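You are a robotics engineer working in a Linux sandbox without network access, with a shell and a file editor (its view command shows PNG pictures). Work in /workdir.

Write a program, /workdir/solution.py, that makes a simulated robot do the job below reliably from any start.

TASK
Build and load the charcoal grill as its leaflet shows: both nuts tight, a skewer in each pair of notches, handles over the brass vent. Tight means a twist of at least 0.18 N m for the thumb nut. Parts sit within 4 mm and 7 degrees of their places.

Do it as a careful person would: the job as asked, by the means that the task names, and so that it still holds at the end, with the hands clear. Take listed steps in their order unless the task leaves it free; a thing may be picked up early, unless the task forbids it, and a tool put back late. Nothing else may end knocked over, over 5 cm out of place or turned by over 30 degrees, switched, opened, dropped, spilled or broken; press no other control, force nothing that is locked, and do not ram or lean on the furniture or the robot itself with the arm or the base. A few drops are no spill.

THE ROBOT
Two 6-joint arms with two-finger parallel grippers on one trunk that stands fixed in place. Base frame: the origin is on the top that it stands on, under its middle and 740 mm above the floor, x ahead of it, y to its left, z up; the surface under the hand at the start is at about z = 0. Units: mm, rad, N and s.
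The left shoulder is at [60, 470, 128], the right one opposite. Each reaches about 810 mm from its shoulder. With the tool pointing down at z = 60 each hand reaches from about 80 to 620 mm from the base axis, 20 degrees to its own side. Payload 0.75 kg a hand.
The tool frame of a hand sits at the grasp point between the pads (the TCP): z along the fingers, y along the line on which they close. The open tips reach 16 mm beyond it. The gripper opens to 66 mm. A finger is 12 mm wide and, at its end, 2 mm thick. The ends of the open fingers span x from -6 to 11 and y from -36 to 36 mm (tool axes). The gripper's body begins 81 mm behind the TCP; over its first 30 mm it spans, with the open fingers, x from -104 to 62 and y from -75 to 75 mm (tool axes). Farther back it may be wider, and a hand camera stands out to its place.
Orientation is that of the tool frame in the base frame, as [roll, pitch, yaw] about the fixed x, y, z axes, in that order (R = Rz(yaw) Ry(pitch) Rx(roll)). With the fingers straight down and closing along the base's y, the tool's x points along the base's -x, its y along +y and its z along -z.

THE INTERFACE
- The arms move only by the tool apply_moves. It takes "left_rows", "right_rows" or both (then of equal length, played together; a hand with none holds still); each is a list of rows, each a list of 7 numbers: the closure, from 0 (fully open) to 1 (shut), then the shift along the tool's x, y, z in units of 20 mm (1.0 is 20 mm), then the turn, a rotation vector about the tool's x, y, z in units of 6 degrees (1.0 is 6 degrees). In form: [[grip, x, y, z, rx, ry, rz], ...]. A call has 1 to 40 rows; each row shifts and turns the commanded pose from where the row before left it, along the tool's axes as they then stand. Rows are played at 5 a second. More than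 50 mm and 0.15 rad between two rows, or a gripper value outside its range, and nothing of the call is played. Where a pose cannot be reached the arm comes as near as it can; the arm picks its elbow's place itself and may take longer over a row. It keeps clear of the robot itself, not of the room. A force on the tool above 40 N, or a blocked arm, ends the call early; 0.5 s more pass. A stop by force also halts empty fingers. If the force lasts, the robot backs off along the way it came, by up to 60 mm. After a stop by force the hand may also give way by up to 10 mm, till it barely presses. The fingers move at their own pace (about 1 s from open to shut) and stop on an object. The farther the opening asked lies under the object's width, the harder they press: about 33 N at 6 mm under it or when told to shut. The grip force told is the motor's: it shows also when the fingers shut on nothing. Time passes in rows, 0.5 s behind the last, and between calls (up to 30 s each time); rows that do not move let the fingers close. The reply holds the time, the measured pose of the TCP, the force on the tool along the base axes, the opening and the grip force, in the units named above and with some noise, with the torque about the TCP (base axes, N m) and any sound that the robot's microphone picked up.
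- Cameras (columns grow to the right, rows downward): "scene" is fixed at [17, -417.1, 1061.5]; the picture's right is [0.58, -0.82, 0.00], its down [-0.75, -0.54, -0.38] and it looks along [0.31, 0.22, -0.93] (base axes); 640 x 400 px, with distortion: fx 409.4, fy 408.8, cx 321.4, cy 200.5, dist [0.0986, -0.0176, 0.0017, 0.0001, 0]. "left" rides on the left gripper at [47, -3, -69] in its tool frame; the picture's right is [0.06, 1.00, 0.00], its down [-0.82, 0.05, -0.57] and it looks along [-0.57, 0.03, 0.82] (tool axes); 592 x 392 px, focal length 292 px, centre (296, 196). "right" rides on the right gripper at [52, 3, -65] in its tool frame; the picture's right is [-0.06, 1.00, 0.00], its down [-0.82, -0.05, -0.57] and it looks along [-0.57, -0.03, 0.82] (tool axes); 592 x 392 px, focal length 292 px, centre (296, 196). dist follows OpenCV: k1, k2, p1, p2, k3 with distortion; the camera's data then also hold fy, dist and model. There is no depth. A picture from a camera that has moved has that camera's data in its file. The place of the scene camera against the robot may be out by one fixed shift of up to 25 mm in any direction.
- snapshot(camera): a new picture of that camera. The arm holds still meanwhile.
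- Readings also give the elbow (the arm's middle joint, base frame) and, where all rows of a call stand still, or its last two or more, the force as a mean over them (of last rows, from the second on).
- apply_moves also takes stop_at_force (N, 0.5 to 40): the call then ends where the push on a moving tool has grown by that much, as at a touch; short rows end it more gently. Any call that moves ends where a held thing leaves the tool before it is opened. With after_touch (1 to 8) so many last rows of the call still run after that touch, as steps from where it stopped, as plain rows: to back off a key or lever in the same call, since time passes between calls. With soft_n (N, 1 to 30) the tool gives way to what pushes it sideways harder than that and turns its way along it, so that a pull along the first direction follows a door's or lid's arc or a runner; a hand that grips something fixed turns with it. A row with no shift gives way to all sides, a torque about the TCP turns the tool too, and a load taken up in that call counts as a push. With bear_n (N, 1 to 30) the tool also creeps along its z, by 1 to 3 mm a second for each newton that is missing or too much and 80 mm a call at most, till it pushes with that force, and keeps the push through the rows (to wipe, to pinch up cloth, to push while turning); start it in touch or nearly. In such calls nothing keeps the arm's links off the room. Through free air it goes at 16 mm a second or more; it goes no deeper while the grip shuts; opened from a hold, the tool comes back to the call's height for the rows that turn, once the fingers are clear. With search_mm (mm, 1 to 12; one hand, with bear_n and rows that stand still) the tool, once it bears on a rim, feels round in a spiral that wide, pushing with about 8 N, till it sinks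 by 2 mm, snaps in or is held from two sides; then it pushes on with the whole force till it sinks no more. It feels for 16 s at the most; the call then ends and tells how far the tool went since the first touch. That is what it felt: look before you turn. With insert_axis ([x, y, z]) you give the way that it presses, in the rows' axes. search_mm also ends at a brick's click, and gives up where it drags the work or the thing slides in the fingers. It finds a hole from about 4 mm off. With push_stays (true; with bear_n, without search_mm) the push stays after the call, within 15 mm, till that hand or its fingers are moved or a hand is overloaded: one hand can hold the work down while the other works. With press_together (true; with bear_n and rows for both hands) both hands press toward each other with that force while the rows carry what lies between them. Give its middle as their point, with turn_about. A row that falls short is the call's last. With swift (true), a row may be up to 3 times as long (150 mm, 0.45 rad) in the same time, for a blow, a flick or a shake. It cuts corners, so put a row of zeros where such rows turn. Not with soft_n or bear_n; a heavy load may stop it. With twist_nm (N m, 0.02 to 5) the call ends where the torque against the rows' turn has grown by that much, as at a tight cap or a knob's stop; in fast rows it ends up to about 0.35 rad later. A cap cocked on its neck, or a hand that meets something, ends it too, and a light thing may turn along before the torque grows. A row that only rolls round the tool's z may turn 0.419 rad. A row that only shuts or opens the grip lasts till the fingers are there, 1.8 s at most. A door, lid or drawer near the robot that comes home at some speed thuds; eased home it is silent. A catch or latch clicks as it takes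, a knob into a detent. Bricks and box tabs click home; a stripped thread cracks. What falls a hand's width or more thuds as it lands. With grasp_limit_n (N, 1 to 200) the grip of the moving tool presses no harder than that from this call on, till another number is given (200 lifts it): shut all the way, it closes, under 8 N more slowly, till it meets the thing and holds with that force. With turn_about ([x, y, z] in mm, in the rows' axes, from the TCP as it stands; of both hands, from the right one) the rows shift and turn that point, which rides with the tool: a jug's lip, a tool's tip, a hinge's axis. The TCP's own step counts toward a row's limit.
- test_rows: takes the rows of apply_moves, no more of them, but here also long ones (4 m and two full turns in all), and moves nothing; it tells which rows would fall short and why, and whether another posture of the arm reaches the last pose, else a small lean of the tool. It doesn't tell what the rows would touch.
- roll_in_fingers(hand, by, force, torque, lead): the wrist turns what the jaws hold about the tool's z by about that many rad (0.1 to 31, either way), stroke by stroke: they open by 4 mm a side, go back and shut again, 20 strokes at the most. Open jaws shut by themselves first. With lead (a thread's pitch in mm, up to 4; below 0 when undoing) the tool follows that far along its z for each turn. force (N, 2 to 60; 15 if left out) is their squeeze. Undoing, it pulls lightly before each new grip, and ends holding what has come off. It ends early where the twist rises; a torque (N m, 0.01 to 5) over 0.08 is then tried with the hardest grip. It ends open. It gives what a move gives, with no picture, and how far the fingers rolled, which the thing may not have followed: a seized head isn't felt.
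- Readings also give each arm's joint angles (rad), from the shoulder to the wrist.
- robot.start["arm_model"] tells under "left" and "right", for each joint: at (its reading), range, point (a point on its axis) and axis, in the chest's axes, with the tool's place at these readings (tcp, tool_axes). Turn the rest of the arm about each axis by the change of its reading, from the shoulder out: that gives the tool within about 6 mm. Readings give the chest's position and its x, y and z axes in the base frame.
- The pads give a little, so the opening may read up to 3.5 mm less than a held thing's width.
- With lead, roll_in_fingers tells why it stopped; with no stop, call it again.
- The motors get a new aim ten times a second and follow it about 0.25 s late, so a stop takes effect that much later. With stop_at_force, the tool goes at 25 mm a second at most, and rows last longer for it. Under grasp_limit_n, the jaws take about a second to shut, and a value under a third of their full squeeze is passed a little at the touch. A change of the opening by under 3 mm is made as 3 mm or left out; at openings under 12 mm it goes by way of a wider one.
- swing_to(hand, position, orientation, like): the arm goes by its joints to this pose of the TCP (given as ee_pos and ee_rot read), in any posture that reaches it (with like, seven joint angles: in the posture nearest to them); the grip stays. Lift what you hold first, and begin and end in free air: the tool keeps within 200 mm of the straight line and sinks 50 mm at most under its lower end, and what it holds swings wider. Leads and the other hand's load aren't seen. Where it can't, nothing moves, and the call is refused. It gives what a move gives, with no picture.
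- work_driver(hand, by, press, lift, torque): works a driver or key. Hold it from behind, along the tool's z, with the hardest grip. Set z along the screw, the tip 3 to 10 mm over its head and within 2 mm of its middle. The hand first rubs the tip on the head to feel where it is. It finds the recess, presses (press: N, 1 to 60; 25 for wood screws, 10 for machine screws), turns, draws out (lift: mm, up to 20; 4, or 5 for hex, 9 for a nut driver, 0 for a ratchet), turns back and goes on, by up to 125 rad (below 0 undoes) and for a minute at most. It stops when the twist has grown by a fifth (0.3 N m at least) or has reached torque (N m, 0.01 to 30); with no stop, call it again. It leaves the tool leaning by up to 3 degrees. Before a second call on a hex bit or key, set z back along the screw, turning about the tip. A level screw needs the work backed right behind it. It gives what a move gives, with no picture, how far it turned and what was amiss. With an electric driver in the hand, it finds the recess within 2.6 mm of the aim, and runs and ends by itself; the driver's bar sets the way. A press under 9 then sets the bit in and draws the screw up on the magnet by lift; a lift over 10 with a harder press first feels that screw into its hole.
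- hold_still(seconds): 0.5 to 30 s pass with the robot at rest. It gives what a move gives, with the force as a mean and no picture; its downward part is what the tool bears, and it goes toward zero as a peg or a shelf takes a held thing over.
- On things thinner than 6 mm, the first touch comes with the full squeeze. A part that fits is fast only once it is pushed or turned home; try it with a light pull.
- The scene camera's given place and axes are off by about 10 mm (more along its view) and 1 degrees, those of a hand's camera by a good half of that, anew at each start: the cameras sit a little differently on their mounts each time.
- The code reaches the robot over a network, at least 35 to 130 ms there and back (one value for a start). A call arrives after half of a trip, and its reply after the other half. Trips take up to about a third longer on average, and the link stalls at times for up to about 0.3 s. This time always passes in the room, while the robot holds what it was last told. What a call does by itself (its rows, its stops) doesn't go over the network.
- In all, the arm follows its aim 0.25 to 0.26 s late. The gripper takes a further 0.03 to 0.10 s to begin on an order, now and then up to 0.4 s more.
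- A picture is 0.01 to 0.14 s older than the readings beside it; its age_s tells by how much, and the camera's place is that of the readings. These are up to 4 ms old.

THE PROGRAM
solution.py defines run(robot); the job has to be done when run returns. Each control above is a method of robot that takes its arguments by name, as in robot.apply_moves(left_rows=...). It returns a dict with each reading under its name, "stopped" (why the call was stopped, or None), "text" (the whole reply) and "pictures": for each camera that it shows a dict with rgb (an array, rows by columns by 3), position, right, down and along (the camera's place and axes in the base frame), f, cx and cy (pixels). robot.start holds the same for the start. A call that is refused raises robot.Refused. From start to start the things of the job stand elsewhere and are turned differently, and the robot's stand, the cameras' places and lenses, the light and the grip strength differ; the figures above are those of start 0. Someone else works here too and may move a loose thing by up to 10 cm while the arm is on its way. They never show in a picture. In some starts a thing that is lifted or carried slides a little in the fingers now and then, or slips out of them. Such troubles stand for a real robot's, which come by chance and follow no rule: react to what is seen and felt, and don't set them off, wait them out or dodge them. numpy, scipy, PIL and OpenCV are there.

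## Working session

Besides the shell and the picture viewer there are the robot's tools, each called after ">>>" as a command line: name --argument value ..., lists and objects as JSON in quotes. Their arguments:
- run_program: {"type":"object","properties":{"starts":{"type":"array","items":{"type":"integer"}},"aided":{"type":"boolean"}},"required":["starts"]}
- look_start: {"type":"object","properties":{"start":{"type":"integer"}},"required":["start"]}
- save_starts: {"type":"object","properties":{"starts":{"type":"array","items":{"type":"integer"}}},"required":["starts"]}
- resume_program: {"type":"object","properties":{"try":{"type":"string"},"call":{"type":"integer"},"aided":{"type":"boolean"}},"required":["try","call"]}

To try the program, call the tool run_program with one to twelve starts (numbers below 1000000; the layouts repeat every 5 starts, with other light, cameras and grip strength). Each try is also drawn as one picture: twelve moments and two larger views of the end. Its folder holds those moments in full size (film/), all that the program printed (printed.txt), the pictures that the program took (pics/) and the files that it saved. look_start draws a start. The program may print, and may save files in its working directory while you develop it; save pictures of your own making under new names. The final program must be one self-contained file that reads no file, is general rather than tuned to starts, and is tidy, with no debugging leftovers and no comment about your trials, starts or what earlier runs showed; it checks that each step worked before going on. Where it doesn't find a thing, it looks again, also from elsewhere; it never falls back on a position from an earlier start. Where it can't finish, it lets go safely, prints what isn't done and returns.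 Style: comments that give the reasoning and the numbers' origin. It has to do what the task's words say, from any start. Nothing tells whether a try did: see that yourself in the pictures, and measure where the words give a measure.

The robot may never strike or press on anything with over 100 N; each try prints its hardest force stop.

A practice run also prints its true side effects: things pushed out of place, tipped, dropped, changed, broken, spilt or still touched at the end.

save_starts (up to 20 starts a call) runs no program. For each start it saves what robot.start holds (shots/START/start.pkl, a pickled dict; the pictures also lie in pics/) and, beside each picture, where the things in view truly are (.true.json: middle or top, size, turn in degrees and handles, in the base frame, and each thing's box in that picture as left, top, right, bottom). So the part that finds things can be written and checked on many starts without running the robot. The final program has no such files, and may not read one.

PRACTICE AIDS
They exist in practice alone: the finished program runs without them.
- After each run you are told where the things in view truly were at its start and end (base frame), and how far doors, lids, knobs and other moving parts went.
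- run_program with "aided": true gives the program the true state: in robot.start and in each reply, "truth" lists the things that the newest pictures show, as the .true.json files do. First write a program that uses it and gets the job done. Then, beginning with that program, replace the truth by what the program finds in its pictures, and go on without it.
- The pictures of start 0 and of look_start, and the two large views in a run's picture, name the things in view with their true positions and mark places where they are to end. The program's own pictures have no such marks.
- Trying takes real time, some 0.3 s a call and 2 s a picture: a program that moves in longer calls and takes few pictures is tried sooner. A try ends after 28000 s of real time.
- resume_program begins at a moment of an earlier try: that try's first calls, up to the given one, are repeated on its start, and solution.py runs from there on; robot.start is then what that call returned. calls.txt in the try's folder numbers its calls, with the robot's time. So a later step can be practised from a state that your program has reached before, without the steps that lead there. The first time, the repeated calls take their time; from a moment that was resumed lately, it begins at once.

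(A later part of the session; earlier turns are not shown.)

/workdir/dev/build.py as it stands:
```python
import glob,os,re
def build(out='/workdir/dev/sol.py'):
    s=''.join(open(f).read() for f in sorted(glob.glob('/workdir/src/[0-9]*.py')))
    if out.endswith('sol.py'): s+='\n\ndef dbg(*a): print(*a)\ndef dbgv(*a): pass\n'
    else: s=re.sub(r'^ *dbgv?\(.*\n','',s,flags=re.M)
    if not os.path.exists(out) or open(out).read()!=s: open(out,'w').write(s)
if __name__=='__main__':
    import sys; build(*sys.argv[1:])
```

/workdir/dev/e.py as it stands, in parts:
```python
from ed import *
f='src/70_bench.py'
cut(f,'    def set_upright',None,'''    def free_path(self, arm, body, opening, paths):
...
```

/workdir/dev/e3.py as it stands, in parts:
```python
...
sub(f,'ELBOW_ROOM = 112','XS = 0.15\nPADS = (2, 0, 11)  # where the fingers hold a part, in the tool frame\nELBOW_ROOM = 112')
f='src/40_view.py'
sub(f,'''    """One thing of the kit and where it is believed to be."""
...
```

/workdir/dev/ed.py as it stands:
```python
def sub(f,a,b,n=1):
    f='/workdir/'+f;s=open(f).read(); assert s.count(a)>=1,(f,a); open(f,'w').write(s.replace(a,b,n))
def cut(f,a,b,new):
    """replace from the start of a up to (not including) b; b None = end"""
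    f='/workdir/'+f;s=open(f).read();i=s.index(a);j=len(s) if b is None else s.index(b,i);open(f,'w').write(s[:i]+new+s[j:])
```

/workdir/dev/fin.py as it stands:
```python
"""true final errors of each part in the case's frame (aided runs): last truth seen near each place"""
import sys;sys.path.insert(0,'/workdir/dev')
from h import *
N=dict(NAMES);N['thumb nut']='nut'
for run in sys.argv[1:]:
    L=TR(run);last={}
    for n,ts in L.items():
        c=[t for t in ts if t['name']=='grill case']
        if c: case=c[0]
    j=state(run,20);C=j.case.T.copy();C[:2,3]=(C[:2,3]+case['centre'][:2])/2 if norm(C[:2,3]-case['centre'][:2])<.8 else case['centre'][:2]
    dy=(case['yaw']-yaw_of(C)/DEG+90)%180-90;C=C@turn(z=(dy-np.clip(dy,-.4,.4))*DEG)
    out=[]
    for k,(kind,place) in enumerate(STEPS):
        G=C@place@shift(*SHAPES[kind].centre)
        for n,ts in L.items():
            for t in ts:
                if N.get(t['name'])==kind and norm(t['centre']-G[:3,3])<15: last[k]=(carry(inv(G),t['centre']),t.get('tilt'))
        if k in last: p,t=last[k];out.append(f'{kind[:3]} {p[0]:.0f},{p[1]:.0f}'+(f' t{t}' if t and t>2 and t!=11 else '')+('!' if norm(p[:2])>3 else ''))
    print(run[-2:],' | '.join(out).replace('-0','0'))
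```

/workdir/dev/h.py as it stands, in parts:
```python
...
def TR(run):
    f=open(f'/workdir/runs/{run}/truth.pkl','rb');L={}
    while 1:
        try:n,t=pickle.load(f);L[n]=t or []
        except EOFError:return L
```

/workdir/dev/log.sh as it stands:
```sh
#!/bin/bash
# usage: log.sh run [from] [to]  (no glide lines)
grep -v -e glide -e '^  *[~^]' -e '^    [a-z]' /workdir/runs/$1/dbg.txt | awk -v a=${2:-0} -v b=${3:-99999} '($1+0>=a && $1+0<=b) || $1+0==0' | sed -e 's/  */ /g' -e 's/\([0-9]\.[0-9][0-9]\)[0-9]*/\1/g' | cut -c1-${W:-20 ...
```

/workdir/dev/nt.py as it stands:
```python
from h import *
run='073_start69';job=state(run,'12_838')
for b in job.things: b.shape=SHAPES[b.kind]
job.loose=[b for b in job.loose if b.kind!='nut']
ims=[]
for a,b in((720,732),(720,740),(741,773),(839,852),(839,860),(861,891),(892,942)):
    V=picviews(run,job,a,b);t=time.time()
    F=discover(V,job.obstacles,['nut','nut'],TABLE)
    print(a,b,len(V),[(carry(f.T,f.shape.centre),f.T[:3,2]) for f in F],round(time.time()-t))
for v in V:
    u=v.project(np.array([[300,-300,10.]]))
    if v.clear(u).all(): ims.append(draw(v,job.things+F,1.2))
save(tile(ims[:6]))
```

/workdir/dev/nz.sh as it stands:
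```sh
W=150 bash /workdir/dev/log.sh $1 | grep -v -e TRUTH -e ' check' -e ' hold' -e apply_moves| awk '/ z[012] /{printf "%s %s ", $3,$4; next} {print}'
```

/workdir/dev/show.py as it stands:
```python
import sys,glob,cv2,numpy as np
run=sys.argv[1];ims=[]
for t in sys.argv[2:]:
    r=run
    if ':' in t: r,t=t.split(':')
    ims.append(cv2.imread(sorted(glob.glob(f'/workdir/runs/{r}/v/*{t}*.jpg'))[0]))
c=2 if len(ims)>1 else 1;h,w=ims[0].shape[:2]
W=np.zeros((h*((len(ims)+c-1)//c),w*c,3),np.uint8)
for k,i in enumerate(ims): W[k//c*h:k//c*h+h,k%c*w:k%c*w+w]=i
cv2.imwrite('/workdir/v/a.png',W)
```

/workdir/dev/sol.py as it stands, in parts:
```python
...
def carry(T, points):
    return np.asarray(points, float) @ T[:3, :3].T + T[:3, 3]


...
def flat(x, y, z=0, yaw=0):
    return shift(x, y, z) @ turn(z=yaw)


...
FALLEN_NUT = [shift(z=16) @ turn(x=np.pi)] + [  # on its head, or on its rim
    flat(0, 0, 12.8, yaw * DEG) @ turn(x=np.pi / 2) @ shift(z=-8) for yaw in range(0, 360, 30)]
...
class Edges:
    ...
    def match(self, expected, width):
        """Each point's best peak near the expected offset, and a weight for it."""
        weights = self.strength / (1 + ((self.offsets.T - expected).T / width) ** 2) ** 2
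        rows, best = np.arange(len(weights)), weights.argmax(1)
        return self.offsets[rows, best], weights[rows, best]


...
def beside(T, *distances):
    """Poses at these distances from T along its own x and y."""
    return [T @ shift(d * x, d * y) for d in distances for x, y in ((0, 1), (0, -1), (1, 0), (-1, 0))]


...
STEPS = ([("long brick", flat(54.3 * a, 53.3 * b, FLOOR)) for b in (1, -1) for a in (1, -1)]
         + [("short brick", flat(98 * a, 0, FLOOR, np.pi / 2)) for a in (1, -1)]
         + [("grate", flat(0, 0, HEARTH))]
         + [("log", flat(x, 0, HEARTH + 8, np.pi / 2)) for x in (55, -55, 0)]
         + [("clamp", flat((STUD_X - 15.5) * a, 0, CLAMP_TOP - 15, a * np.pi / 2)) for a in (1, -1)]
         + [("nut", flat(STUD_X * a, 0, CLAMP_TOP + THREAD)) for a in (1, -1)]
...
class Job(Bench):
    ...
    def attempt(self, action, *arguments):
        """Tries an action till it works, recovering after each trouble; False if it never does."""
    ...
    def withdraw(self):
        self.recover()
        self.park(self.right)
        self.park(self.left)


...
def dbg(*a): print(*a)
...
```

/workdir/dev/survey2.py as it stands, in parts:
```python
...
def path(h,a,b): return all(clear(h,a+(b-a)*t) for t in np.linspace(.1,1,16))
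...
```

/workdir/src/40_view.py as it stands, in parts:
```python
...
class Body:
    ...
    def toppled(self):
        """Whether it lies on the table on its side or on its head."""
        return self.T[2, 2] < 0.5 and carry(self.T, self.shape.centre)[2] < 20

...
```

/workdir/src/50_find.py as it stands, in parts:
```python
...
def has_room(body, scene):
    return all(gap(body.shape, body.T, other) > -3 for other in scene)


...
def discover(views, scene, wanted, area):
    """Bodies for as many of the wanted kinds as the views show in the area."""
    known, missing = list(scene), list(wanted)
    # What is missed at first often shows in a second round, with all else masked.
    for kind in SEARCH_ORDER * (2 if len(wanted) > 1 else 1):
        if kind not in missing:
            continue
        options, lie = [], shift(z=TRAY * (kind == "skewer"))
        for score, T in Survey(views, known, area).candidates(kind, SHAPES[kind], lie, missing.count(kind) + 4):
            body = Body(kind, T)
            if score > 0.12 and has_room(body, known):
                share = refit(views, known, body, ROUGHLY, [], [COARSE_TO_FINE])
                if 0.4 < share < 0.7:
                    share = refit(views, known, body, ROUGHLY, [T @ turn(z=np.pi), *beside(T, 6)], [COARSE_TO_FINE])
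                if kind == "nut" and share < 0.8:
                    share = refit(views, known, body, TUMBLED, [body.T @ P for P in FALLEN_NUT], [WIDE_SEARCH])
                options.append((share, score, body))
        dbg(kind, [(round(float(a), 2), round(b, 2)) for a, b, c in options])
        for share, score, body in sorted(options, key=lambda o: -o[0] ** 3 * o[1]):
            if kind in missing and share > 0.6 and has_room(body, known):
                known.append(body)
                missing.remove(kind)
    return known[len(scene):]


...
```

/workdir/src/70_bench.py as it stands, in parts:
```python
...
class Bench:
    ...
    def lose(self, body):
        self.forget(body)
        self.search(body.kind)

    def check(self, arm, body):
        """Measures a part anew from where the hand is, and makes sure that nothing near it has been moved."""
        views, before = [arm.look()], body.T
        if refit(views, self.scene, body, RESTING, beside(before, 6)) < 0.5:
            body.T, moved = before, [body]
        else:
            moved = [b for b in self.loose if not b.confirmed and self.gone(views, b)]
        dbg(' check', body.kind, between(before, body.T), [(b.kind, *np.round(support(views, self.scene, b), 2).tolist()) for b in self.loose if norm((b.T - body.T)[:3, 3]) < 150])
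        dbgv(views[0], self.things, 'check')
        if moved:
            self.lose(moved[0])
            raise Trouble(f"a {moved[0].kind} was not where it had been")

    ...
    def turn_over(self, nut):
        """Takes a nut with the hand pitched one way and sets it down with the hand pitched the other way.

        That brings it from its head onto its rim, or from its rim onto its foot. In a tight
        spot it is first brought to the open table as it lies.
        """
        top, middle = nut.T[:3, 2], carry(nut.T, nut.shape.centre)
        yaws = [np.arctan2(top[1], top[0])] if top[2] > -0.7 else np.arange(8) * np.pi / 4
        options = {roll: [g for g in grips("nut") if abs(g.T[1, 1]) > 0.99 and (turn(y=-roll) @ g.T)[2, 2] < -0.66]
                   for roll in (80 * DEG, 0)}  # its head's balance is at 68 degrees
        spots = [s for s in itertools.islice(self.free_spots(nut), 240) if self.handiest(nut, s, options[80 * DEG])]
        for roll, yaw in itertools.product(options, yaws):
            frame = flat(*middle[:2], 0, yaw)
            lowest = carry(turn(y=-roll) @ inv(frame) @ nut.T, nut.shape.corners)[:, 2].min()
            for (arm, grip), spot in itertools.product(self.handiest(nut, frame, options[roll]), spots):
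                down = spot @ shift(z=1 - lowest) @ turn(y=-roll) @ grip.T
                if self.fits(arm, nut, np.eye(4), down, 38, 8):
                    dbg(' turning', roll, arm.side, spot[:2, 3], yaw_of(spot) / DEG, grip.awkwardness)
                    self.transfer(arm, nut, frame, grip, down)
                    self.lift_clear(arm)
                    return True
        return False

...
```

```bash
cd /workdir/dev && mv nt.py nutfind.py && rm -f __pycache__/nt.* && timeout 550 python nutfind.py 2>&1 | tail -40
```

```text
nut []
nut []
720 732 0 [] 0
nut []
nut []
720 740 0 [] 0
nut [(0.92, 0.73), (0.89, 0.53)]
741 773 3 [(array([ 378.41, -332.61,    8.55]), array([-0.,  0.,  1.])), (array([ 398.8 , -264.15,    8.17]), array([-0.,  0.,  1.]))] 0
nut [(0.87, 0.65), (0.84, 0.26)]
839 852 6 [(array([ 398.63, -263.93,    8.71]), array([-0., -0.,  1.])), (array([ 255.27, -350.59,   12.78]), array([ 0.99, -0.15, -0.05]))] 1
nut [(0.87, 0.62), (0.84, 0.24)]
839 860 10 [(array([ 398.58, -263.94,    8.53]), array([-0., -0.,  1.])), (array([ 255.37, -350.58,   12.79]), array([ 0.99, -0.15, -0.04]))] 1
nut [(0.85, 0.58), (0.72, 0.13)]
861 891 12 [(array([ 398.82, -264.09,    8.43]), array([0., 0., 1.])), (array([261.  , 480.24,  10.59]), array([ 0.86, -0.5 , -0.  ]))] 1
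nut [(0.71, 0.38), (0.86, 0.26)]
892 942 19 [(array([ 255.98, -350.65,   13.14]), array([ 0.99, -0.12,  0.01])), (array([ 380.46, -272.47,    8.58]), array([ 0.02,  0.01, -1.  ]))] 2
```

View /workdir/v/a.png

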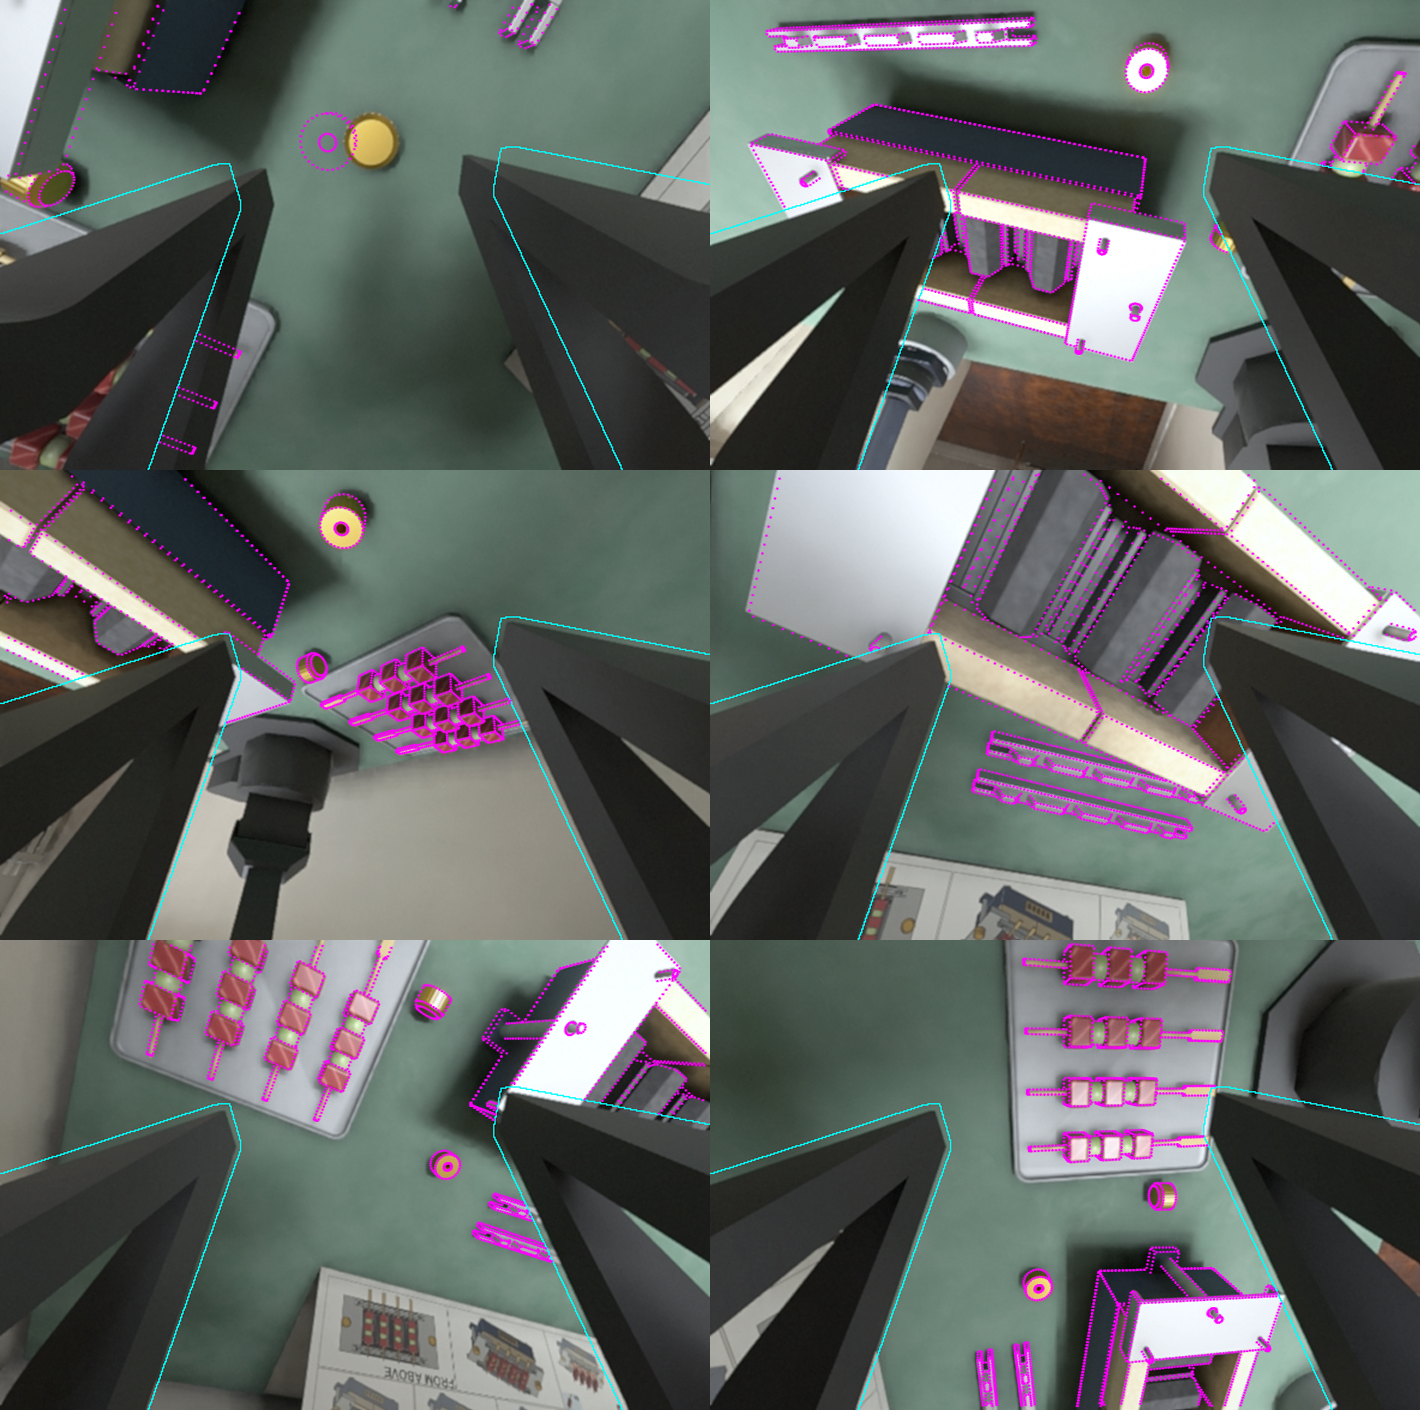

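```bash
cd /workdir/dev && cat > /tmp/e1.py <<'E'
import sys; sys.path.insert(0,'/workdir/dev')
from ed import *
sub('src/70_bench.py','frame = flat(*middle[:2], 0, yaw)','frame = flat(*middle - nut.shape.centre, yaw)')
sub('src/40_view.py','''        """Whether it lies on the table on its side or on its head."""
        return self.T[2, 2] < 0.5 and carry(self.T, self.shape.centre)[2] < 20''','''        """Whether it lies on its side or on its head; only a nut can also be taken so from off the table."""
        return self.T[2, 2] < 0.5 and (carry(self.T, self.shape.centre)[2] < 20 or self.kind == "nut")''')
sub('src/50_find.py','if score > 0.12 and has_room','if score > (0.18 if kind == "nut" else 0.12) and has_room')
E
python /tmp/e1.py && python build.py && echo "073_start69 12_838" > resume.txt
```

```text
(no output)
```

>>> resume_program --try "073_start69" --call 838 --aided true

```text
start 69: the program ran to its end; ended at 2387 s after 253 calls; force stops 0; side effects: none; picture: runs/074_start69/film.png
truly, at the start (base frame, mm): grill case middle [271.0, -159.0, 53.0], turned -98.0 degrees; long firebrick middle [287.0, 47.0, 39.0], turned -21.0 degrees; long firebrick middle [170.0, 137.0, 39.0], turned -10.0 degrees; long firebrick middle [423.0, 56.0, 39.0], turned 1.0 degrees; long firebrick middle [419.0, 111.0, 39.0], turned -6.0 degrees; short firebrick middle [306.0, 122.0, 39.0], turned -12.0 degrees; short firebrick middle [483.0, 150.0, 39.0], turned -2.0 degrees; fire grate middle [509.0, -459.0, 9.0], turned -58.0 degrees; charcoal log middle [491.0, -27.0, 13.0], turned 10.0 degrees; charcoal log middle [492.0, -137.0, 13.0], turned -2.0 degrees; charcoal log middle [486.0, -267.0, 13.0], turned -9.0 degrees; brick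 clamp middle [306.0, 261.0, 14.0], turned -108.0 degrees; brick clamp middle [522.0, 247.0, 14.0], turned -108.0 degrees; skewer rest middle [399.0, -93.0, 10.0], turned -89.0 degrees; skewer rest middle [440.0, -94.0, 10.0], turned -91.0 degrees; tuna skewer middle [299.0, -405.0, 15.0], turned -92.0 degrees
truly, at the end (base frame, mm): grill case middle [270.0, -159.0, 53.0], turned -98.0 degrees; long firebrick middle [315.0, -220.0, 55.0], turned -98.0 degrees; long firebrick middle [331.0, -113.0, 55.0], turned -99.0 degrees; long firebrick middle [210.0, -204.0, 55.0], turned 82.0 degrees; long firebrick middle [227.0, -98.0, 55.0], turned -98.0 degrees; short firebrick middle [255.0, -255.0, 55.0], turned 172.0 degrees; fire grate middle [270.0, -159.0, 49.0], turned 82.0 degrees; charcoal log middle [269.0, -158.0, 60.0], turned 81.0 degrees; charcoal log middle [279.0, -105.0, 60.0], turned -99.0 degrees; charcoal log middle [261.0, -213.0, 60.0], turned -99.0 degrees; brick clamp middle [253.0, -268.0, 96.0], turned -98.0 degrees; brick clamp middle [287.0, -49.0, 95.0], turned 82.0 degrees; skewer rest middle [399.0, -93.0, 10.0], turned -89.0 degrees; skewer rest middle [440.0, -94.0, 10.0], turned -91.0 degrees; tuna skewer middle [299.0, -405.0, 15.0], turned -92.0 degrees; tuna skewer middle [297.0, -450.0, 15.0], turned -92.0 degrees
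Trouble: a nut was not where it had been.
```

```bash
cd /workdir && bash dev/nz.sh 074_start69
```

```text
839 spot [160. 0.] 30
850 == STEP 12 nut t 1802.9 real 27 cpu 2
860 searching ['nut'] [ 378.2 -332.5 96.8]
860 nut [(0.87, 0.78)]
860 found nut [ 398.7 -328.7 0. ] 47.89
860 grip right 46 [15. 0.] [0. 0. 3.]
869 gripped nut 24.3
874 sight [ 0.9 -1. -0. -0. 0. 0. ] (0.86, 212)
878 led in [ 0.3 -0.2 7.2 0. -0. -0. ]
879 lowered 0 0 -1.10 [ 0.1 0.3 -1.1 0. -0. -0. ] 24.3
884 nut [125.2 -0.3 103.3] 6.00 0 (1.0, 70)
22.95 21.16 22.78  22.81  893 stroke 2.69 24.3 [ 1.7 1.8 15.1] False 21.10
21.18 21.16 21.39  21.39  897 stroke 2.68 24.3 [ 1.4 1.1 15.3] False 20.41
900 nut [125.1 -0.3 101.9] 4.63 0 (0.93, 84)
22.46 21.16 22.10  22.30  909 stroke 2.68 24.6 [ 1.5 1.7 18. ] False 22.63
22.63 21.16 22.59  22.59  913 stroke 2.68 24.6 [ 1.5 1.7 18.8] False 22.62
22.51 21.16 22.49  22.56  917 stroke 2.69 24.6 [ 1.8 1.9 19.1] False 21.99
920 nut [125.5 -0.3 99. ] 1.64 0 (0.95, 85)
22.55 21.16 22.65  22.60  929 stroke 2.68 24.3 [ 1.5 1.5 21. ] False 22.68
22.69 21.16 22.57  22.65  933 stroke 0.16 25.0 [ 2.3 2.3 21.9] True 22.73
936 !! roll_in_fingers ['fingers rolled: 0.14', 'strokes: 2', 'stopped: the twist at the wrist rose to the torque asked for']
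939 nut [124.6 -0.2 97.5] 0.21 1 (0.84, 74)
947 !! roll_in_fingers ['fingers rolled: 0.19', 'strokes: 2', 'stopped: the twist at the wrist rose to the torque asked for']
950 nut [124.8 -0.2 97.7] 0.38 2 (0.84, 76)
950 clamp [ 254. -266.6 82.3]
956 grill [ 0.5 -0.7 -0. -0. 0. -0.3] 0.65
956 clamp [-1.1 -0.6 -0. 0. 0. -0. ]
956 == STEP 13 nut t 2062.9 real 316 cpu 12
956 grip right 46 [-0. 0.] [0. 0. 3.]
971 searching ['nut'] [ 399. -328.1 7.9]
971 nut [(0.82, 0.68)]
971 found nut [ 398.7 -328.5 0. ] 172.87
971 TROUBLE a nut was not where it had been
976 grip right 46 [-0. 0.] [0. 0. 3.]
984 gripped nut 24.6
989 sight [-1.7 0.1 0. -0. 0. 0.2] (0.56, 96)
995 led in [-0.3 -0.5 4. -0. 0. -0. ]
996 lowered 0 0 2.55 [-0.1 -0.3 2.6 -0. -0. -0. ] 24.6
1002 lowered -0.7 0.6 2.35 [-0.9 0.4 2.4 0. -0. 0. ] 24.6
1007 lowered 0.1 -1.1 1.45 [ 1.3 -1. 1.5 -0. -0. 0. ] 24.6
1012 nut [-125.4 0.4 103.9] 6.59 0 (0.96, 84)
24.45 17.0 24.35  24.36  1021 stroke 2.68 24.0 [ 0.3 1.1 16.9] False 23.45
23.35 17.0 23.76  23.64  1025 stroke 2.69 24.6 [-0. 1.4 16.6] False 22.36
22.54 17.0 22.37  22.35  1029 stroke 2.68 24.0 [-0.1 1.6 16.8] False 21.65
1032 nut [-125.2 0.2 101.5] 4.22 0 (0.84, 85)
22.14 17.0 22.24  22.23  1042 stroke 2.68 25.0 [ 0.2 -0.3 17.3] False 21.54
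22.55 17.0 22.76  22.72  1046 stroke 2.68 24.6 [ 0.3 1. 18.9] False 22.26
22.22 17.0 23.45  23.24  1050 stroke 2.68 24.6 [-0. 0.8 20.2] False 22.66
1053 nut [-125.2 0.6 98.7] 1.43 0 (0.94, 85)
21.38 17.0 22.37  22.34  1061 stroke 2.25 24.3 [-0.8 1.7 20.4] True 21.81
1064 !! roll_in_fingers ['fingers rolled: 0.22', 'strokes: 2', 'stopped: the twist at the wrist rose to the torque asked for']
1067 nut [-125.5 0.2 98.2] 0.90 1 (0.84, 85)
1076 !! roll_in_fingers ['fingers rolled: 0.22', 'strokes: 2', 'stopped: the twist at the wrist rose to the torque asked for']
1079 nut [-125.7 0.4 98.1] 0.79 2 (0.83, 85)
1079 clamp [286.8 -50.3 82.3]
1085 grill [-0.2 0.3 -0. -0. 0. -0.1] 0.70
1085 clamp [-0.5 -1.7 -0. -0. -0. 0.4]
1091 == END t 2386.5 real 717
```

```bash
cd /workdir && grep -E "^96[0-9] +check" runs/074_start69/dbg.txt | cut -c1-200; ls runs/074_start69/v | grep -E "^096.*jpg"; python dev/show.py 074_start69 $(ls runs/074_start69/v | grep -E "^096.*jpg" | sed 's/.jpg//')
```

```text
960  check nut [ 0.6  0.1  0.  -0.  -0.  -0. ] [('skewer', 0.0, 0.0), ('nut', 0.98, 76.0)]
962  check nut [0. 0. 0. 0. 0. 0.] [('skewer', 0.0, 0.0), ('nut', 0.45, 85.0)]
0960_check.jpg
0962_check.jpg
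```

View /workdir/v/a.png

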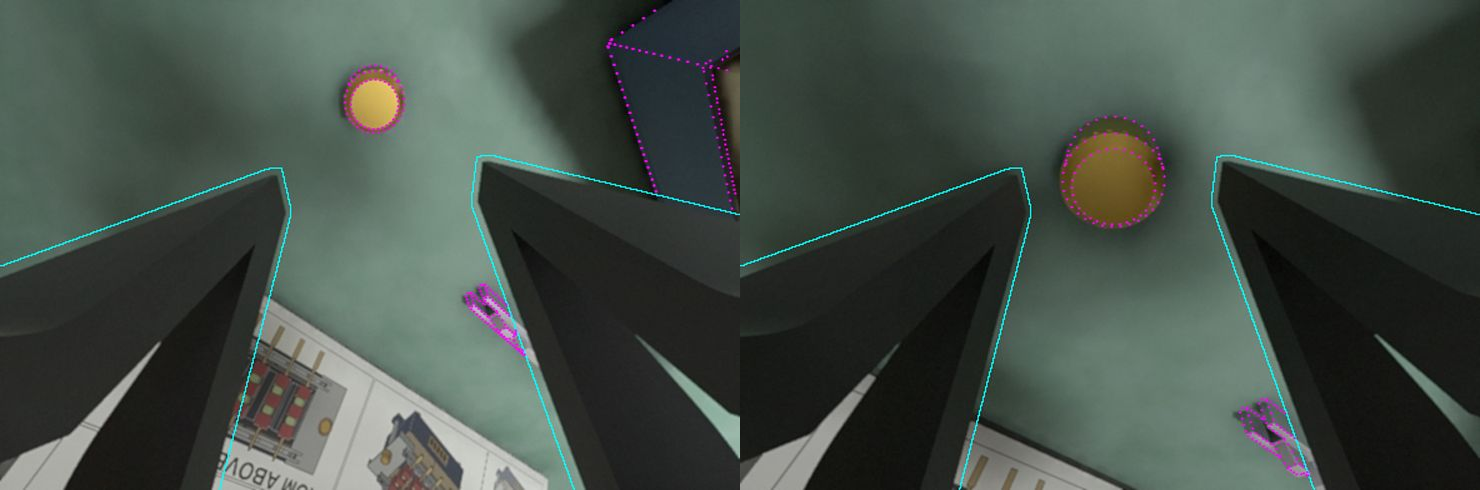

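```bash
cd /workdir/dev && cat > /tmp/e1.py <<'E'
import sys; sys.path.insert(0,'/workdir/dev')
from ed import *
sub('src/70_bench.py','RESTING, beside(before, 6)) < 0.5:','RESTING, beside(before, 6)) < (0.3 if body.confirmed else 0.5):')
E
python /tmp/e1.py && python build.py && echo "071_start69 12" > resume.txt && cat > patch.py <<'E'
from h import *
def main(job,robot):
    nut=min((b for b in job.loose if b.kind=='nut'),key=lambda b:b.T[1,3])
    other=[b for b in job.loose if b.kind=='nut' and b is not nut][0]
    nut.T=nut.T@FALLEN_NUT[0]
    t=time.process_time();sol.dbg('R',job.turn_over(nut),time.process_time()-t);job.lose(nut)
    nut=[b for b in job.loose if b.kind=='nut' and b is not other][0];sol.dbg('NUT',nut.T[:3,2:].T)
    nut.T=nut.T@FALLEN_NUT[0]
    sol.dbg('R',job.turn_over(nut));job.lose(nut)
    nut=[b for b in job.loose if b.kind=='nut' and b is not other][0];sol.dbg('NUT',nut.T[:3,2:].T)
    for k in (12,13): job.attempt(job.install,*STEPS[k])
    job.withdraw()
E
```

```text
(no output)
```

>>> resume_program --try "071_start69" --call 709 --aided true

```text
start 69: the program ran to its end; ended at 2221 s after 293 calls; force stops 0; side effects: none; picture: runs/075_start69/film.png
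truly, at the start (base frame, mm): grill case middle [271.0, -159.0, 53.0], turned -98.0 degrees; long firebrick middle [287.0, 47.0, 39.0], turned -21.0 degrees; long firebrick middle [170.0, 137.0, 39.0], turned -10.0 degrees; long firebrick middle [423.0, 56.0, 39.0], turned 1.0 degrees; long firebrick middle [419.0, 111.0, 39.0], turned -6.0 degrees; short firebrick middle [306.0, 122.0, 39.0], turned -12.0 degrees; short firebrick middle [483.0, 150.0, 39.0], turned -2.0 degrees; fire grate middle [509.0, -459.0, 9.0], turned -58.0 degrees; charcoal log middle [491.0, -27.0, 13.0], turned 10.0 degrees; charcoal log middle [492.0, -137.0, 13.0], turned -2.0 degrees; charcoal log middle [486.0, -267.0, 13.0], turned -9.0 degrees; brick clamp middle [306.0, 261.0, 14.0], turned -108.0 degrees; brick clamp middle [522.0, 247.0, 14.0], turned -108.0 degrees; skewer rest middle [399.0, -93.0, 10.0], turned -89.0 degrees; skewer rest middle [440.0, -94.0, 10.0], turned -91.0 degrees; tuna skewer middle [299.0, -405.0, 15.0], turned -92.0 degrees
truly, at the end (base frame, mm): grill case middle [271.0, -159.0, 53.0], turned -98.0 degrees; long firebrick middle [315.0, -220.0, 55.0], turned -98.0 degrees; long firebrick middle [331.0, -113.0, 55.0], turned -99.0 degrees; long firebrick middle [210.0, -204.0, 55.0], turned 82.0 degrees; long firebrick middle [227.0, -98.0, 55.0], turned -98.0 degrees; short firebrick middle [255.0, -255.0, 55.0], turned 172.0 degrees; fire grate middle [270.0, -159.0, 49.0], turned 82.0 degrees; charcoal log middle [270.0, -158.0, 60.0], turned 81.0 degrees; charcoal log middle [279.0, -105.0, 60.0], turned -99.0 degrees; charcoal log middle [261.0, -213.0, 60.0], turned -99.0 degrees; brick clamp middle [254.0, -268.0, 95.0], turned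 -98.0 degrees; brick clamp middle [287.0, -49.0, 95.0], turned 82.0 degrees; skewer rest middle [399.0, -93.0, 10.0], turned -89.0 degrees; skewer rest middle [440.0, -94.0, 10.0], turned -91.0 degrees; tuna skewer middle [299.0, -405.0, 15.0], turned -92.0 degrees; tuna skewer middle [297.0, -450.0, 15.0], turned -92.0 degrees
```

```bash
cd /workdir && bash dev/nz.sh 075_start69 | grep -v stroke
```

```text
709 turning 1.39 right [160. 0.] 59.99 2.33
722 R True 15.53
731 searching ['nut'] [156.8 -6.9 14.7]
731 nut [(0.82, 0.43)]
731 NUT [[ -0.5 -0.9 0. ]
 [160. -0.7 12.7]]
731 turning 1.39 left [140. 0.] -120.00 2.33
744 R True
753 searching ['nut'] [144.3 7.1 10.9]
753 nut [(0.92, 0.29)]
753 NUT [[ 0. -0. -1. ]
 [145.5 10.1 16.1]]
753 grip right 46 [15. 0.] [0. 0. 3.]
761 gripped nut 25.0
766 sight [ 1.2 -1.1 0. -0. -0. -0. ] (0.88, 217)
771 led in [ 0. -0.3 6.7 -0. 0. -0. ]
772 lowered 0 0 -1.33 [-0.1 0. -1.3 0. 0. -0. ] 25.0
777 nut [125.3 0.1 103.2] 5.90 0 (1.0, 72)
798 nut [125.1 0.1 100.9] 3.55 0 (0.96, 85)
820 nut [125.3 0. 98.2] 0.83 0 (0.96, 85)
834 nut [124.7 0.1 97.5] 0.15 1 (0.84, 75)
845 nut [124.7 0. 97.8] 0.43 2 (0.91, 75)
845 clamp [ 254. -266.6 82.3]
851 grill [ 0.3 0.1 -0. -0. 0. -0.4] 0.82
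851 clamp [-1. -0.4 -0. 0. 0. 0.1]
851 turning 1.39 left [160. 0.] -120.00 3.2
877 searching ['nut'] [164.5 7.3 14.7]
877 nut [(0.89, 0.31)]
877 turning 1.39 left [180. 0.] -120.00 2.33
902 searching ['nut'] [184. 5.3 11.9]
902 nut [(0.95, 0.2)]
902 found nut [183.7 5.4 0. ] 119.52
902 grip right 46 [-0. 0.] [0. 0. 3.]
911 gripped nut 24.6
916 sight [-1.3 -0.4 0. -0. 0. 0.3] (0.64, 107)
919 led in [-0.1 -0.4 6.6 -0. -0. 0. ]
920 lowered 0 0 0.10 [ 0. -0.6 0.1 -0. 0. 0. ] 24.6
925 nut [-125.6 0.1 104.4] 7.12 0 (0.96, 84)
944 nut [-125.3 0. 101.4] 4.12 0 (0.86, 84)
965 nut [-125.3 -0.2 98.7] 1.46 0 (0.89, 85)
979 nut [-125.5 -0.1 98.2] 0.94 1 (0.76, 85)
991 nut [-125.4 -0.2 97.8] 0.57 2 (0.94, 85)
991 clamp [287.2 -50.3 82.3]
997 grill [-1.1 -0.4 -0. 0. 0. 0.1] 0.76
997 clamp [ 0.3 -1.4 -0. -0. 0. 0.4]
```

```bash
cd /workdir && python - <<'E'
import glob,re
for f in sorted(glob.glob('runs/0[4-7]*/dbg.txt')):
    for l in open(f):
        m=re.match(r'(\d+) ([a-z ]+) (\[\(0.*\])$',l)
        if m:
            for s,c in eval(m[3]):
                if s>0.6 and c<0.2: print(f.split('/')[1],m[1],m[2],m[3]);break
E
```

```text
043_start29 65 skewer [(0.71, 0.19), (0.44, 0.16), (0.23, 0.13)]
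043_start34 65 skewer [(0.83, 0.18), (0.44, 0.15), (0.25, 0.12)]
049_start39 66 short brick [(0.18, 0.21), (0.18, 0.19), (0.73, 0.19), (0.23, 0.19), (0.17, 0.19)]
049_start44 65 skewer [(0.85, 0.18), (0.45, 0.14), (0.41, 0.14)]
051_start39 66 skewer [(0.7, 0.14)]
051_start49 65 skewer [(0.8, 0.18), (0.43, 0.16), (0.36, 0.14)]
051_start54 65 skewer [(0.85, 0.16), (0.43, 0.13)]
051_start59 65 skewer [(0.78, 0.13)]
073_start69 942 nut [(0.39, 0.22), (0.63, 0.13), (0.35, 0.12)]
```

```bash
cd /workdir && grep -E "placed (log|grate)|STEP (6|7|8|9|10) " runs/071_start61/dbg.txt | cut -c1-120; python dev/fin.py 071_start61 | cut -c1-300; python - <<'E'
import sys;sys.path.insert(0,'/workdir/dev')
from h import *
for r in sorted(glob.glob('/workdir/runs/0[457][19]_start*')):
    r=r.split('/')[-1]
    if r[:3] not in('049','051','071'): continue
    L=TR(r);D={}
    for n in sorted(L):
        for t in L[n]:
            if t['name']=='charcoal log' and t['centre'][2]>55 and t['centre'][2]<66 and n>max(L)-300: D[tuple(np.round(np.array(t['centre'][:2])/20))]=(t['centre'][2],t.get('tilt'))
    print(r,list(D.values()),[l.split('[')[1].split(']')[0].split()[:2] for l in open(f'/workdir/runs/{r}/dbg.txt') if 'placed grate' in l][-1:])
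E
```

```text
326 == STEP 6 grate t 689.7 real 946 cpu 65
359  placed grate [-0.1  0.5 -1.6 -0.7  0.7 -0.3] 0.7890273103004504
359 == STEP 7 log t 748.5 real 1014 cpu 69
413  placed log [ 1.7  0.2 -1.2 -1.4 -0.3 -0.1] 0.8460024799180549
413 == STEP 8 log t 859.5 real 1122 cpu 74
448  placed log [-0.1 -0.7 -0.3 -3.4  0.9  0.1] 0.6883173496076722
448 == STEP 9 log t 929.2 real 1206 cpu 77
481  placed log [ 0.6 -0.2  0.1  1.1  1.5  1.3] 0.6175119875734449
481 == STEP 10 clamp t 996.6 real 1282 cpu 80
61 lon 0,-1 | lon 1,-1 | lon 0,0 | lon 1,1 | sho -1,0 | sho 0,-1 | gra 3,-2! | log 2,-1 | log 1,-2 | log 0,-1 t16 | cla 0,0 | cla 0,0 | res -1,1 | res 1,1 | ske -1,-1
049_start35 [(60.0, 0), (60.0, 0), (60.0, 0)] [['-0.4', '-0.1']]
049_start36 [(60.0, 0), (60.0, 0), (60.0, 0)] [['0.5', '-0.7']]
049_start37 [(60.0, 0), (60.0, 0), (60.0, 0)] [['0.9', '0.2']]
049_start38 [(60.0, 0), (60.0, 0), (60.0, 0)] [['0.1', '0.1']]
049_start39 [] []
049_start40 [(60.0, 0), (60.0, 0), (60.0, 0)] [['0.4', '-0.5']]
049_start41 [(60.0, 0), (60.0, 0), (60.0, 0)] [['0.1', '-0.3']]
049_start42 [(60.0, 0), (60.0, 0), (60.0, 0)] [['0.2', '0.3']]
049_start43 [(60.0, 0), (60.0, 0), (60.0, 0)] [['-0.3', '0.6']]
049_start44 [(60.0, 0), (60.0, 0)] [['-0.1', '0.3']]
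051_start39 [(60.0, 0), (60.0, 0), (60.0, 0)] [['0.6', '-1.']]
051_start45 [(60.0, 0), (60.0, 0), (60.0, 120)] [['-0.', '-0.9']]
051_start46 [(60.0, 0), (60.0, 0), (60.0, 60)] [['0.3', '0.3']]
051_start47 [] []
051_start48 [(60.0, 0), (60.0, 0), (60.0, 0)] [['0.9', '-1.6']]
051_start49 [(60.0, 0), (60.0, 0), (60.0, 0)] [['0.1', '-0.3']]
051_start50 [(60.0, 0), (60.0, 0), (60.0, 0)] [['-0.8', '-0.4']]
051_start51 [(60.0, 0), (60.0, 0), (60.0, 0)] [['-0.5', '-0.3']]
051_start52 [(60.0, 0), (60.0, 0), (60.0, 0)] [['0.', '1.2']]
051_start53 [(60.0, 0), (60.0, 0), (60.0, 0)] [['0.5', '-0.3']]
051_start54 [(60.0, 0), (60.0, 0), (60.0, 0)] [['0.3', '-0.1']]
051_start59 [(60.0, 0), (60.0, 0), (60.0, 0)] [['-0.1', '0.']]
071_start55 [(60.0, 0), (60.0, 0), (60.0, 0)] [['-0.2', '0.4']]
071_start56 [(60.0, 0), (60.0, 0), (60.0, 0)] [['-0.5', '0.3']]
071_start57 [(60.0, 0), (60.0, 0), (60.0, 0)] [['-0.3', '0.7']]
071_start58 [(60.0, 0), (60.0, 0), (60.0, 0)] [['0.7', '-1.']]
071_start60 [(60.0, 0), (60.0, 0), (60.0, 0)] [['0.1', '0.1']]
071_start61 [(61.0, 16), (60.0, 0), (60.0, 0)] [['-0.1', '0.5']]
071_start62 [(60.0, 0), (60.0, 0), (60.0, 0)] [['-0.2', '-0.5']]
071_start63 [(60.0, 0), (60.0, 0), (60.0, 0)] [['-0.4', '-1.']]
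071_start64 [(60.0, 0), (60.0, 0), (60.0, 0)] [['0.1', '-0.8']]
071_start69 [(60.0, 0), (60.0, 0), (60.0, 0)] [['0.5', '-0.1']]
```

```bash
cd /workdir && cat > /tmp/e1.py <<'E'
import sys; sys.path.insert(0,'/workdir/dev')
from ed import *
sub('src/50_find.py','if score > (0.18 if kind == "nut" else 0.12) and has_room','if score > 0.1 and has_room')
sub('src/50_find.py','''            if kind in missing and share > 0.6 and has_room(body, known):''','''            needed = 0.8 if kind == "nut" and score < 0.18 else 0.6  # so small a thing fits by chance
            if kind in missing and share > needed and has_room(body, known):''')
E
python /tmp/e1.py; cat dev/ts.py; python dev/ts.py 071_start61 grate 350 600; python dev/ts.py 071_start61 log 455 600; W=130 bash dev/log.sh 071_start61 448 481
```

```text
import sys;sys.path.insert(0,'/workdir/dev')
from h import *
run,name,a,b=sys.argv[1:5];L=TR(run);C=state(run,7).case.T;prev=None;out=[]
for n,ts in L.items():
    if int(a)<=n<=int(b):
        cur=sorted((*carry(inv(C),t['centre']).round(1).tolist(),t['yaw'],t.get('tilt')) for t in ts if name in t['name'] and norm(carry(inv(C),t['centre'])[:2]/(140,75))<1.1)
        if cur and cur!=prev: out.append(f'{n}:{cur}');prev=cur
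print(run,' '.join(out).replace(', ',' '))
071_start61 351:[(-1.2 0.8 49.0 -78.0 0)] 476:[(0.8 0.4 49.0 -78.0 0)]
071_start61 461:[(-55.9 2.7 59.9 -79.0 0) (52.5 4.3 60.0 -78.0 0)] 465:[(-55.9 2.7 59.9 -79.0 0) (-3.0 2.2 136.0 -78.0 2) (52.5 4.3 60.0 -78.0 0)] 467:[(-55.9 2.7 59.9 -79.0 0) (-2.2 1.0 118.0 -78.0 2) (52.5 4.3 60.0 -78.0 0)] 473:[(-55.9 2.7 59.9 -79.0 0) (-3.0 2.2 71.0 -78.0 2) (52.5 4.3 60.0 -78.0 0)] 476:[(-54.9 2.5 59.9 -78.0 0) (-2.0 2.0 61.0 -79.0 16) (54.5 3.9 60.0 -78.0 0)] 587:[(-54.9 2.5 59.9 -78.0 0) (-1.0 1.8 61.0 -79.0 16) (54.5 3.9 60.0 -78.0 0)]
448 grill [ 0.1 -0. -0. 0. -0. 0. ] 0.84
448 placed log [-0.1 -0.7 -0.3 -3.4 0.9 0.1] 0.68
448 == STEP 9 log t 929.2 real 1206 cpu 77
448 grip right 40 [25. 0.] [0. 0. 8.]
452 check log [-0. 0.6 0. 0. 0. 0. ] [('rest', 0.85, 68.0), ('rest', 0.56, 194.0), ('log', 0.9, 76.0)]
454 check log [ 0.3 -0.1 0. -0. 0. 0. ] [('rest', 0.71, 38.0), ('rest', 0.73, 128.0), ('log', 0.64, 76.0)]
459 gripped log 28.3
461 hold log [-0.3 -0. 0.9 0.1 1.4 -0.1] 0.59 0.82 28.3
465 hold log [ 0. -0. 0. -0. -0. -0.] 0.85 0.88 28.3
465 sight [-0.9 1. -0. -0. 0. -0.3] (0.63, 181)
467 hold log [ 0. -0. 0. -0. -0. -0.] 0.74 0.82 28.3
468 led in [-0. 0.3 48.8 0. -0. -0. ]
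472 lowered 0 0 9.47 [ 1.4 2.3 9.5 0. -0. 0. ] 28.3
473 hold log [ 0. -0. 0. -0. -0. -0.] 0.58 0.7 28.3
481 grill [-0. -0.2 -0. 0. -0. -0.1] 0.81
481 placed log [ 0.6 -0.2 0.1 1.1 1.5 1.3] 0.61
481 == STEP 10 clamp t 996.6 real 1282 cpu 80
481 grip left 66 [-0. 0.] [0. 0. 4.]
```

```bash
cd /workdir && python - <<'E'
import glob,re
import numpy as np
A=[]
for f in sorted(glob.glob('runs/0[57]1_*/dbg.txt')):
    for l in open(f):
        m=re.match(r'(\d+) +grip (\w+) (\d+) \[(.*?)\]',l)
        if m: gr=[float(x) for x in m[4].split()]
        m=re.match(r'(\d+) +lowered .*\[(.*)\]',l)
        if m: lo=[float(x) for x in m[2].split()][:3]
        m=re.match(r'(\d+) +placed log \[(.*)\] (.*)',l)
        if m: A.append([int(f.split('start')[1][:2]),*gr,*lo,*[float(x) for x in m[2].split()][:4],float(m[3])])
np.set_printoptions(precision=2,suppress=True,linewidth=200)
A=np.array(A);print(len(A),A.mean(0),A.std(0));print(A[(abs(A[:,4])>1.0)|(A[:,5]>6)|(A[:,-1]<0.66)|(abs(A[:,1])>20)])
E
awk '$1>=467 && $1<=475' runs/071_start61/dbg.txt | cut -c1-100; python dev/show.py 071_start61 0473_hold 0481_placed0 0481_placed1 0481_placed2
```

```text
65 [54.75  3.83  0.   -0.02 -0.02  5.9   0.18 -0.2  -0.99  0.56  0.84] [6.99 9.68 0.   0.54 0.6  1.72 1.22 0.58 0.74 3.68 0.07]
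[[ 39.    -0.     0.    -0.4   -0.3    7.     2.2   -0.3   -0.4    4.1    0.88]
 [ 39.    -0.     0.     0.6   -0.6    7.    -0.2   -1.8   -0.9   -0.7    0.73]
 [ 39.    15.     0.    -0.4   -0.3    8.2    0.1   -0.5   -1.2    6.     0.84]
 [ 45.    -0.     0.    -0.1    0.     7.5   -0.5    0.5   -2.2    0.4    0.67]
 [ 45.    -0.     0.    -0.8   -0.2    6.5    0.5   -0.5   -0.5    3.1    0.87]
 [ 45.    -7.     0.    -0.7   -0.1    6.9   -1.     0.7   -1.5   -4.2    0.88]
 [ 46.    -0.     0.    -0.5   -0.7    7.    -0.5    0.2   -1.6   -0.5    0.89]
 [ 46.    -0.     0.     0.    -0.3    7.9   -0.1   -0.1   -1.7    1.5    0.87]
 [ 46.    25.     0.    -0.6   -0.4    7.8   -0.1   -0.9   -1.1    2.4    0.88]
 [ 48.    -0.     0.     0.2    0.     6.9    0.1    0.3    0.1   -3.6    0.87]
 [ 48.    -0.     0.     0.4    0.1    6.8   -0.6   -0.6   -0.6    1.3    0.85]
 [ 48.    15.     0.    -0.4    0.6    6.8    0.1    0.3   -0.4    1.5    0.89]
 [ 49.    -0.     0.     0.3   -0.3    7.3    1.7   -0.5   -0.9   -0.7    0.9 ]
 [ 49.    -0.     0.     0.7    0.1    7.4   -0.3   -0.3    0.     6.7    0.85]
 [ 49.    15.     0.    -0.7   -0.     6.8   -0.4    0.     0.2    3.3    0.76]
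 [ 50.    -0.     0.     0.3    0.2    7.1    3.    -0.5   -0.5   -4.9    0.89]
 [ 50.    -0.     0.     0.2   -0.6    6.2   -0.    -0.8   -0.9   -1.3    0.8 ]
 [ 50.    -7.     0.    -0.8   -0.3    6.9   -1.1    0.2   -1.     0.7    0.88]
 [ 51.    -0.     0.     0.7   -0.     7.6    0.9   -0.1   -1.5   -0.7    0.94]
 [ 51.    -0.     0.    -0.     0.5    7.1   -0.3   -0.2   -1.6    0.9    0.86]
 [ 51.    25.     0.     0.3   -0.1    6.     0.3    0.4   -0.5    4.6    0.77]
 [ 52.    -0.     0.    -0.2    0.5    6.6   -1.3   -0.2   -0.3   -5.6    0.87]
 [ 52.    -0.     0.     0.2    0.6    6.9    0.2    0.4   -1.1    1.     0.85]
 [ 52.    25.     0.    -1.1   -0.9    7.6   -1.1   -1.    -0.1   -0.5    0.86]
 [ 53.    -0.     0.    -0.     0.3    7.7    3.7    0.4   -1.4    1.9    0.88]
 [ 53.    -0.     0.    -0.     0.3    7.7    3.6   -0.1   -1.3    4.7    0.88]
 [ 53.    -0.     0.    -0.     0.3    7.7    3.7    0.8   -2.8    9.7    0.89]
 [ 53.    -0.     0.     0.7    0.7    8.3    0.4   -0.8   -1.1   -5.4    0.88]
 [ 53.   -25.     0.     0.3   -0.6    7.4   -1.2   -0.5   -0.7   -2.1    0.87]
 [ 54.    -0.     0.     0.1   -0.5    6.9    2.    -0.4   -1.     0.3    0.85]
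 [ 54.    -0.     0.     0.7   -0.5    7.6    0.    -0.7    0.5    6.2    0.7 ]
 [ 54.    15.     0.    -0.4    1.     6.9    0.     0.9   -0.9    0.7    0.86]
 [ 59.    -0.     0.     0.6    0.8    6.2    1.2    0.4   -0.5   -0.7    0.88]
 [ 59.    -0.     0.    -0.4   -2.     5.7   -0.3   -1.9   -1.8    4.6    0.86]
 [ 59.    15.     0.    -0.1    0.6    7.1    0.2    0.9   -1.    -0.1    0.88]
 [ 56.    25.     0.    -0.8   -0.3    5.8   -0.6   -0.6   -1.4    2.5    0.93]
 [ 57.    25.     0.    -1.5   -0.8    6.7   -2.    -0.9   -1.    -0.4    0.92]
 [ 61.    -0.     0.     1.2    1.2    8.    -0.1   -0.7   -0.3   -3.4    0.69]
 [ 61.    25.     0.     1.4    2.3    9.5    0.6   -0.2    0.1    1.1    0.62]
 [ 62.    25.     0.    -0.2   -0.     6.    -0.8   -0.1    0.5   -6.8    0.71]]
467  hold log [ 0. -0.  0. -0. -0. -0.] 0.74 0.82 28.3
468    glide [-0.1  0.3  0.3] [0.2 0.1 0.3] [-0.4  1.4 -1.3  0.9  2.9 -6.6] [-0.  1.  1. -1. -1.  1.
468  led in [-0.   0.3 48.8  0.  -0.  -0. ]
469    glide [-0.5 -0.7 -1.6] [-0.1 -0.2  0. ] [ 1.  -1.3 -3.  -3.3  1.7  1. ] [-0.  1.  1. -1. -1. 
470    glide [0.  0.2 0.9] [-0.1 -0.2  0. ] [ 1.2 -0.1  5.3 -7.5 -6.2  7.5] [ 0.  1.  1. -1. -1.  1.
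471    glide [-0.1  0.6  0.7] [-0.  -0.1 -0. ] [-0.3 -0.7  4.6 -4.2 -4.6  4.4] [ 1.  1.  1. -1. -1. 
472    glide [0.8 2.3 5.4] [0.4 0.4 0.2] [-1.6  7.9  8.7 -0.5 -5.9  1.9] [-0.  1.  1. -1. -1.  1.]
472  lowered 0 0 9.476362178794389 [ 1.4  2.3  9.5  0.  -0.   0. ] 28.3
473  hold log [ 0. -0.  0. -0. -0. -0.] 0.58 0.7 28.3
475    glide [-1.2 -0.4 -0.4] [-0.  -0.2 -0.1] [-2.   1.  -1.8 -2.5 -1.7  0.5] [ 0. -1. -1.  1.  1. 
```

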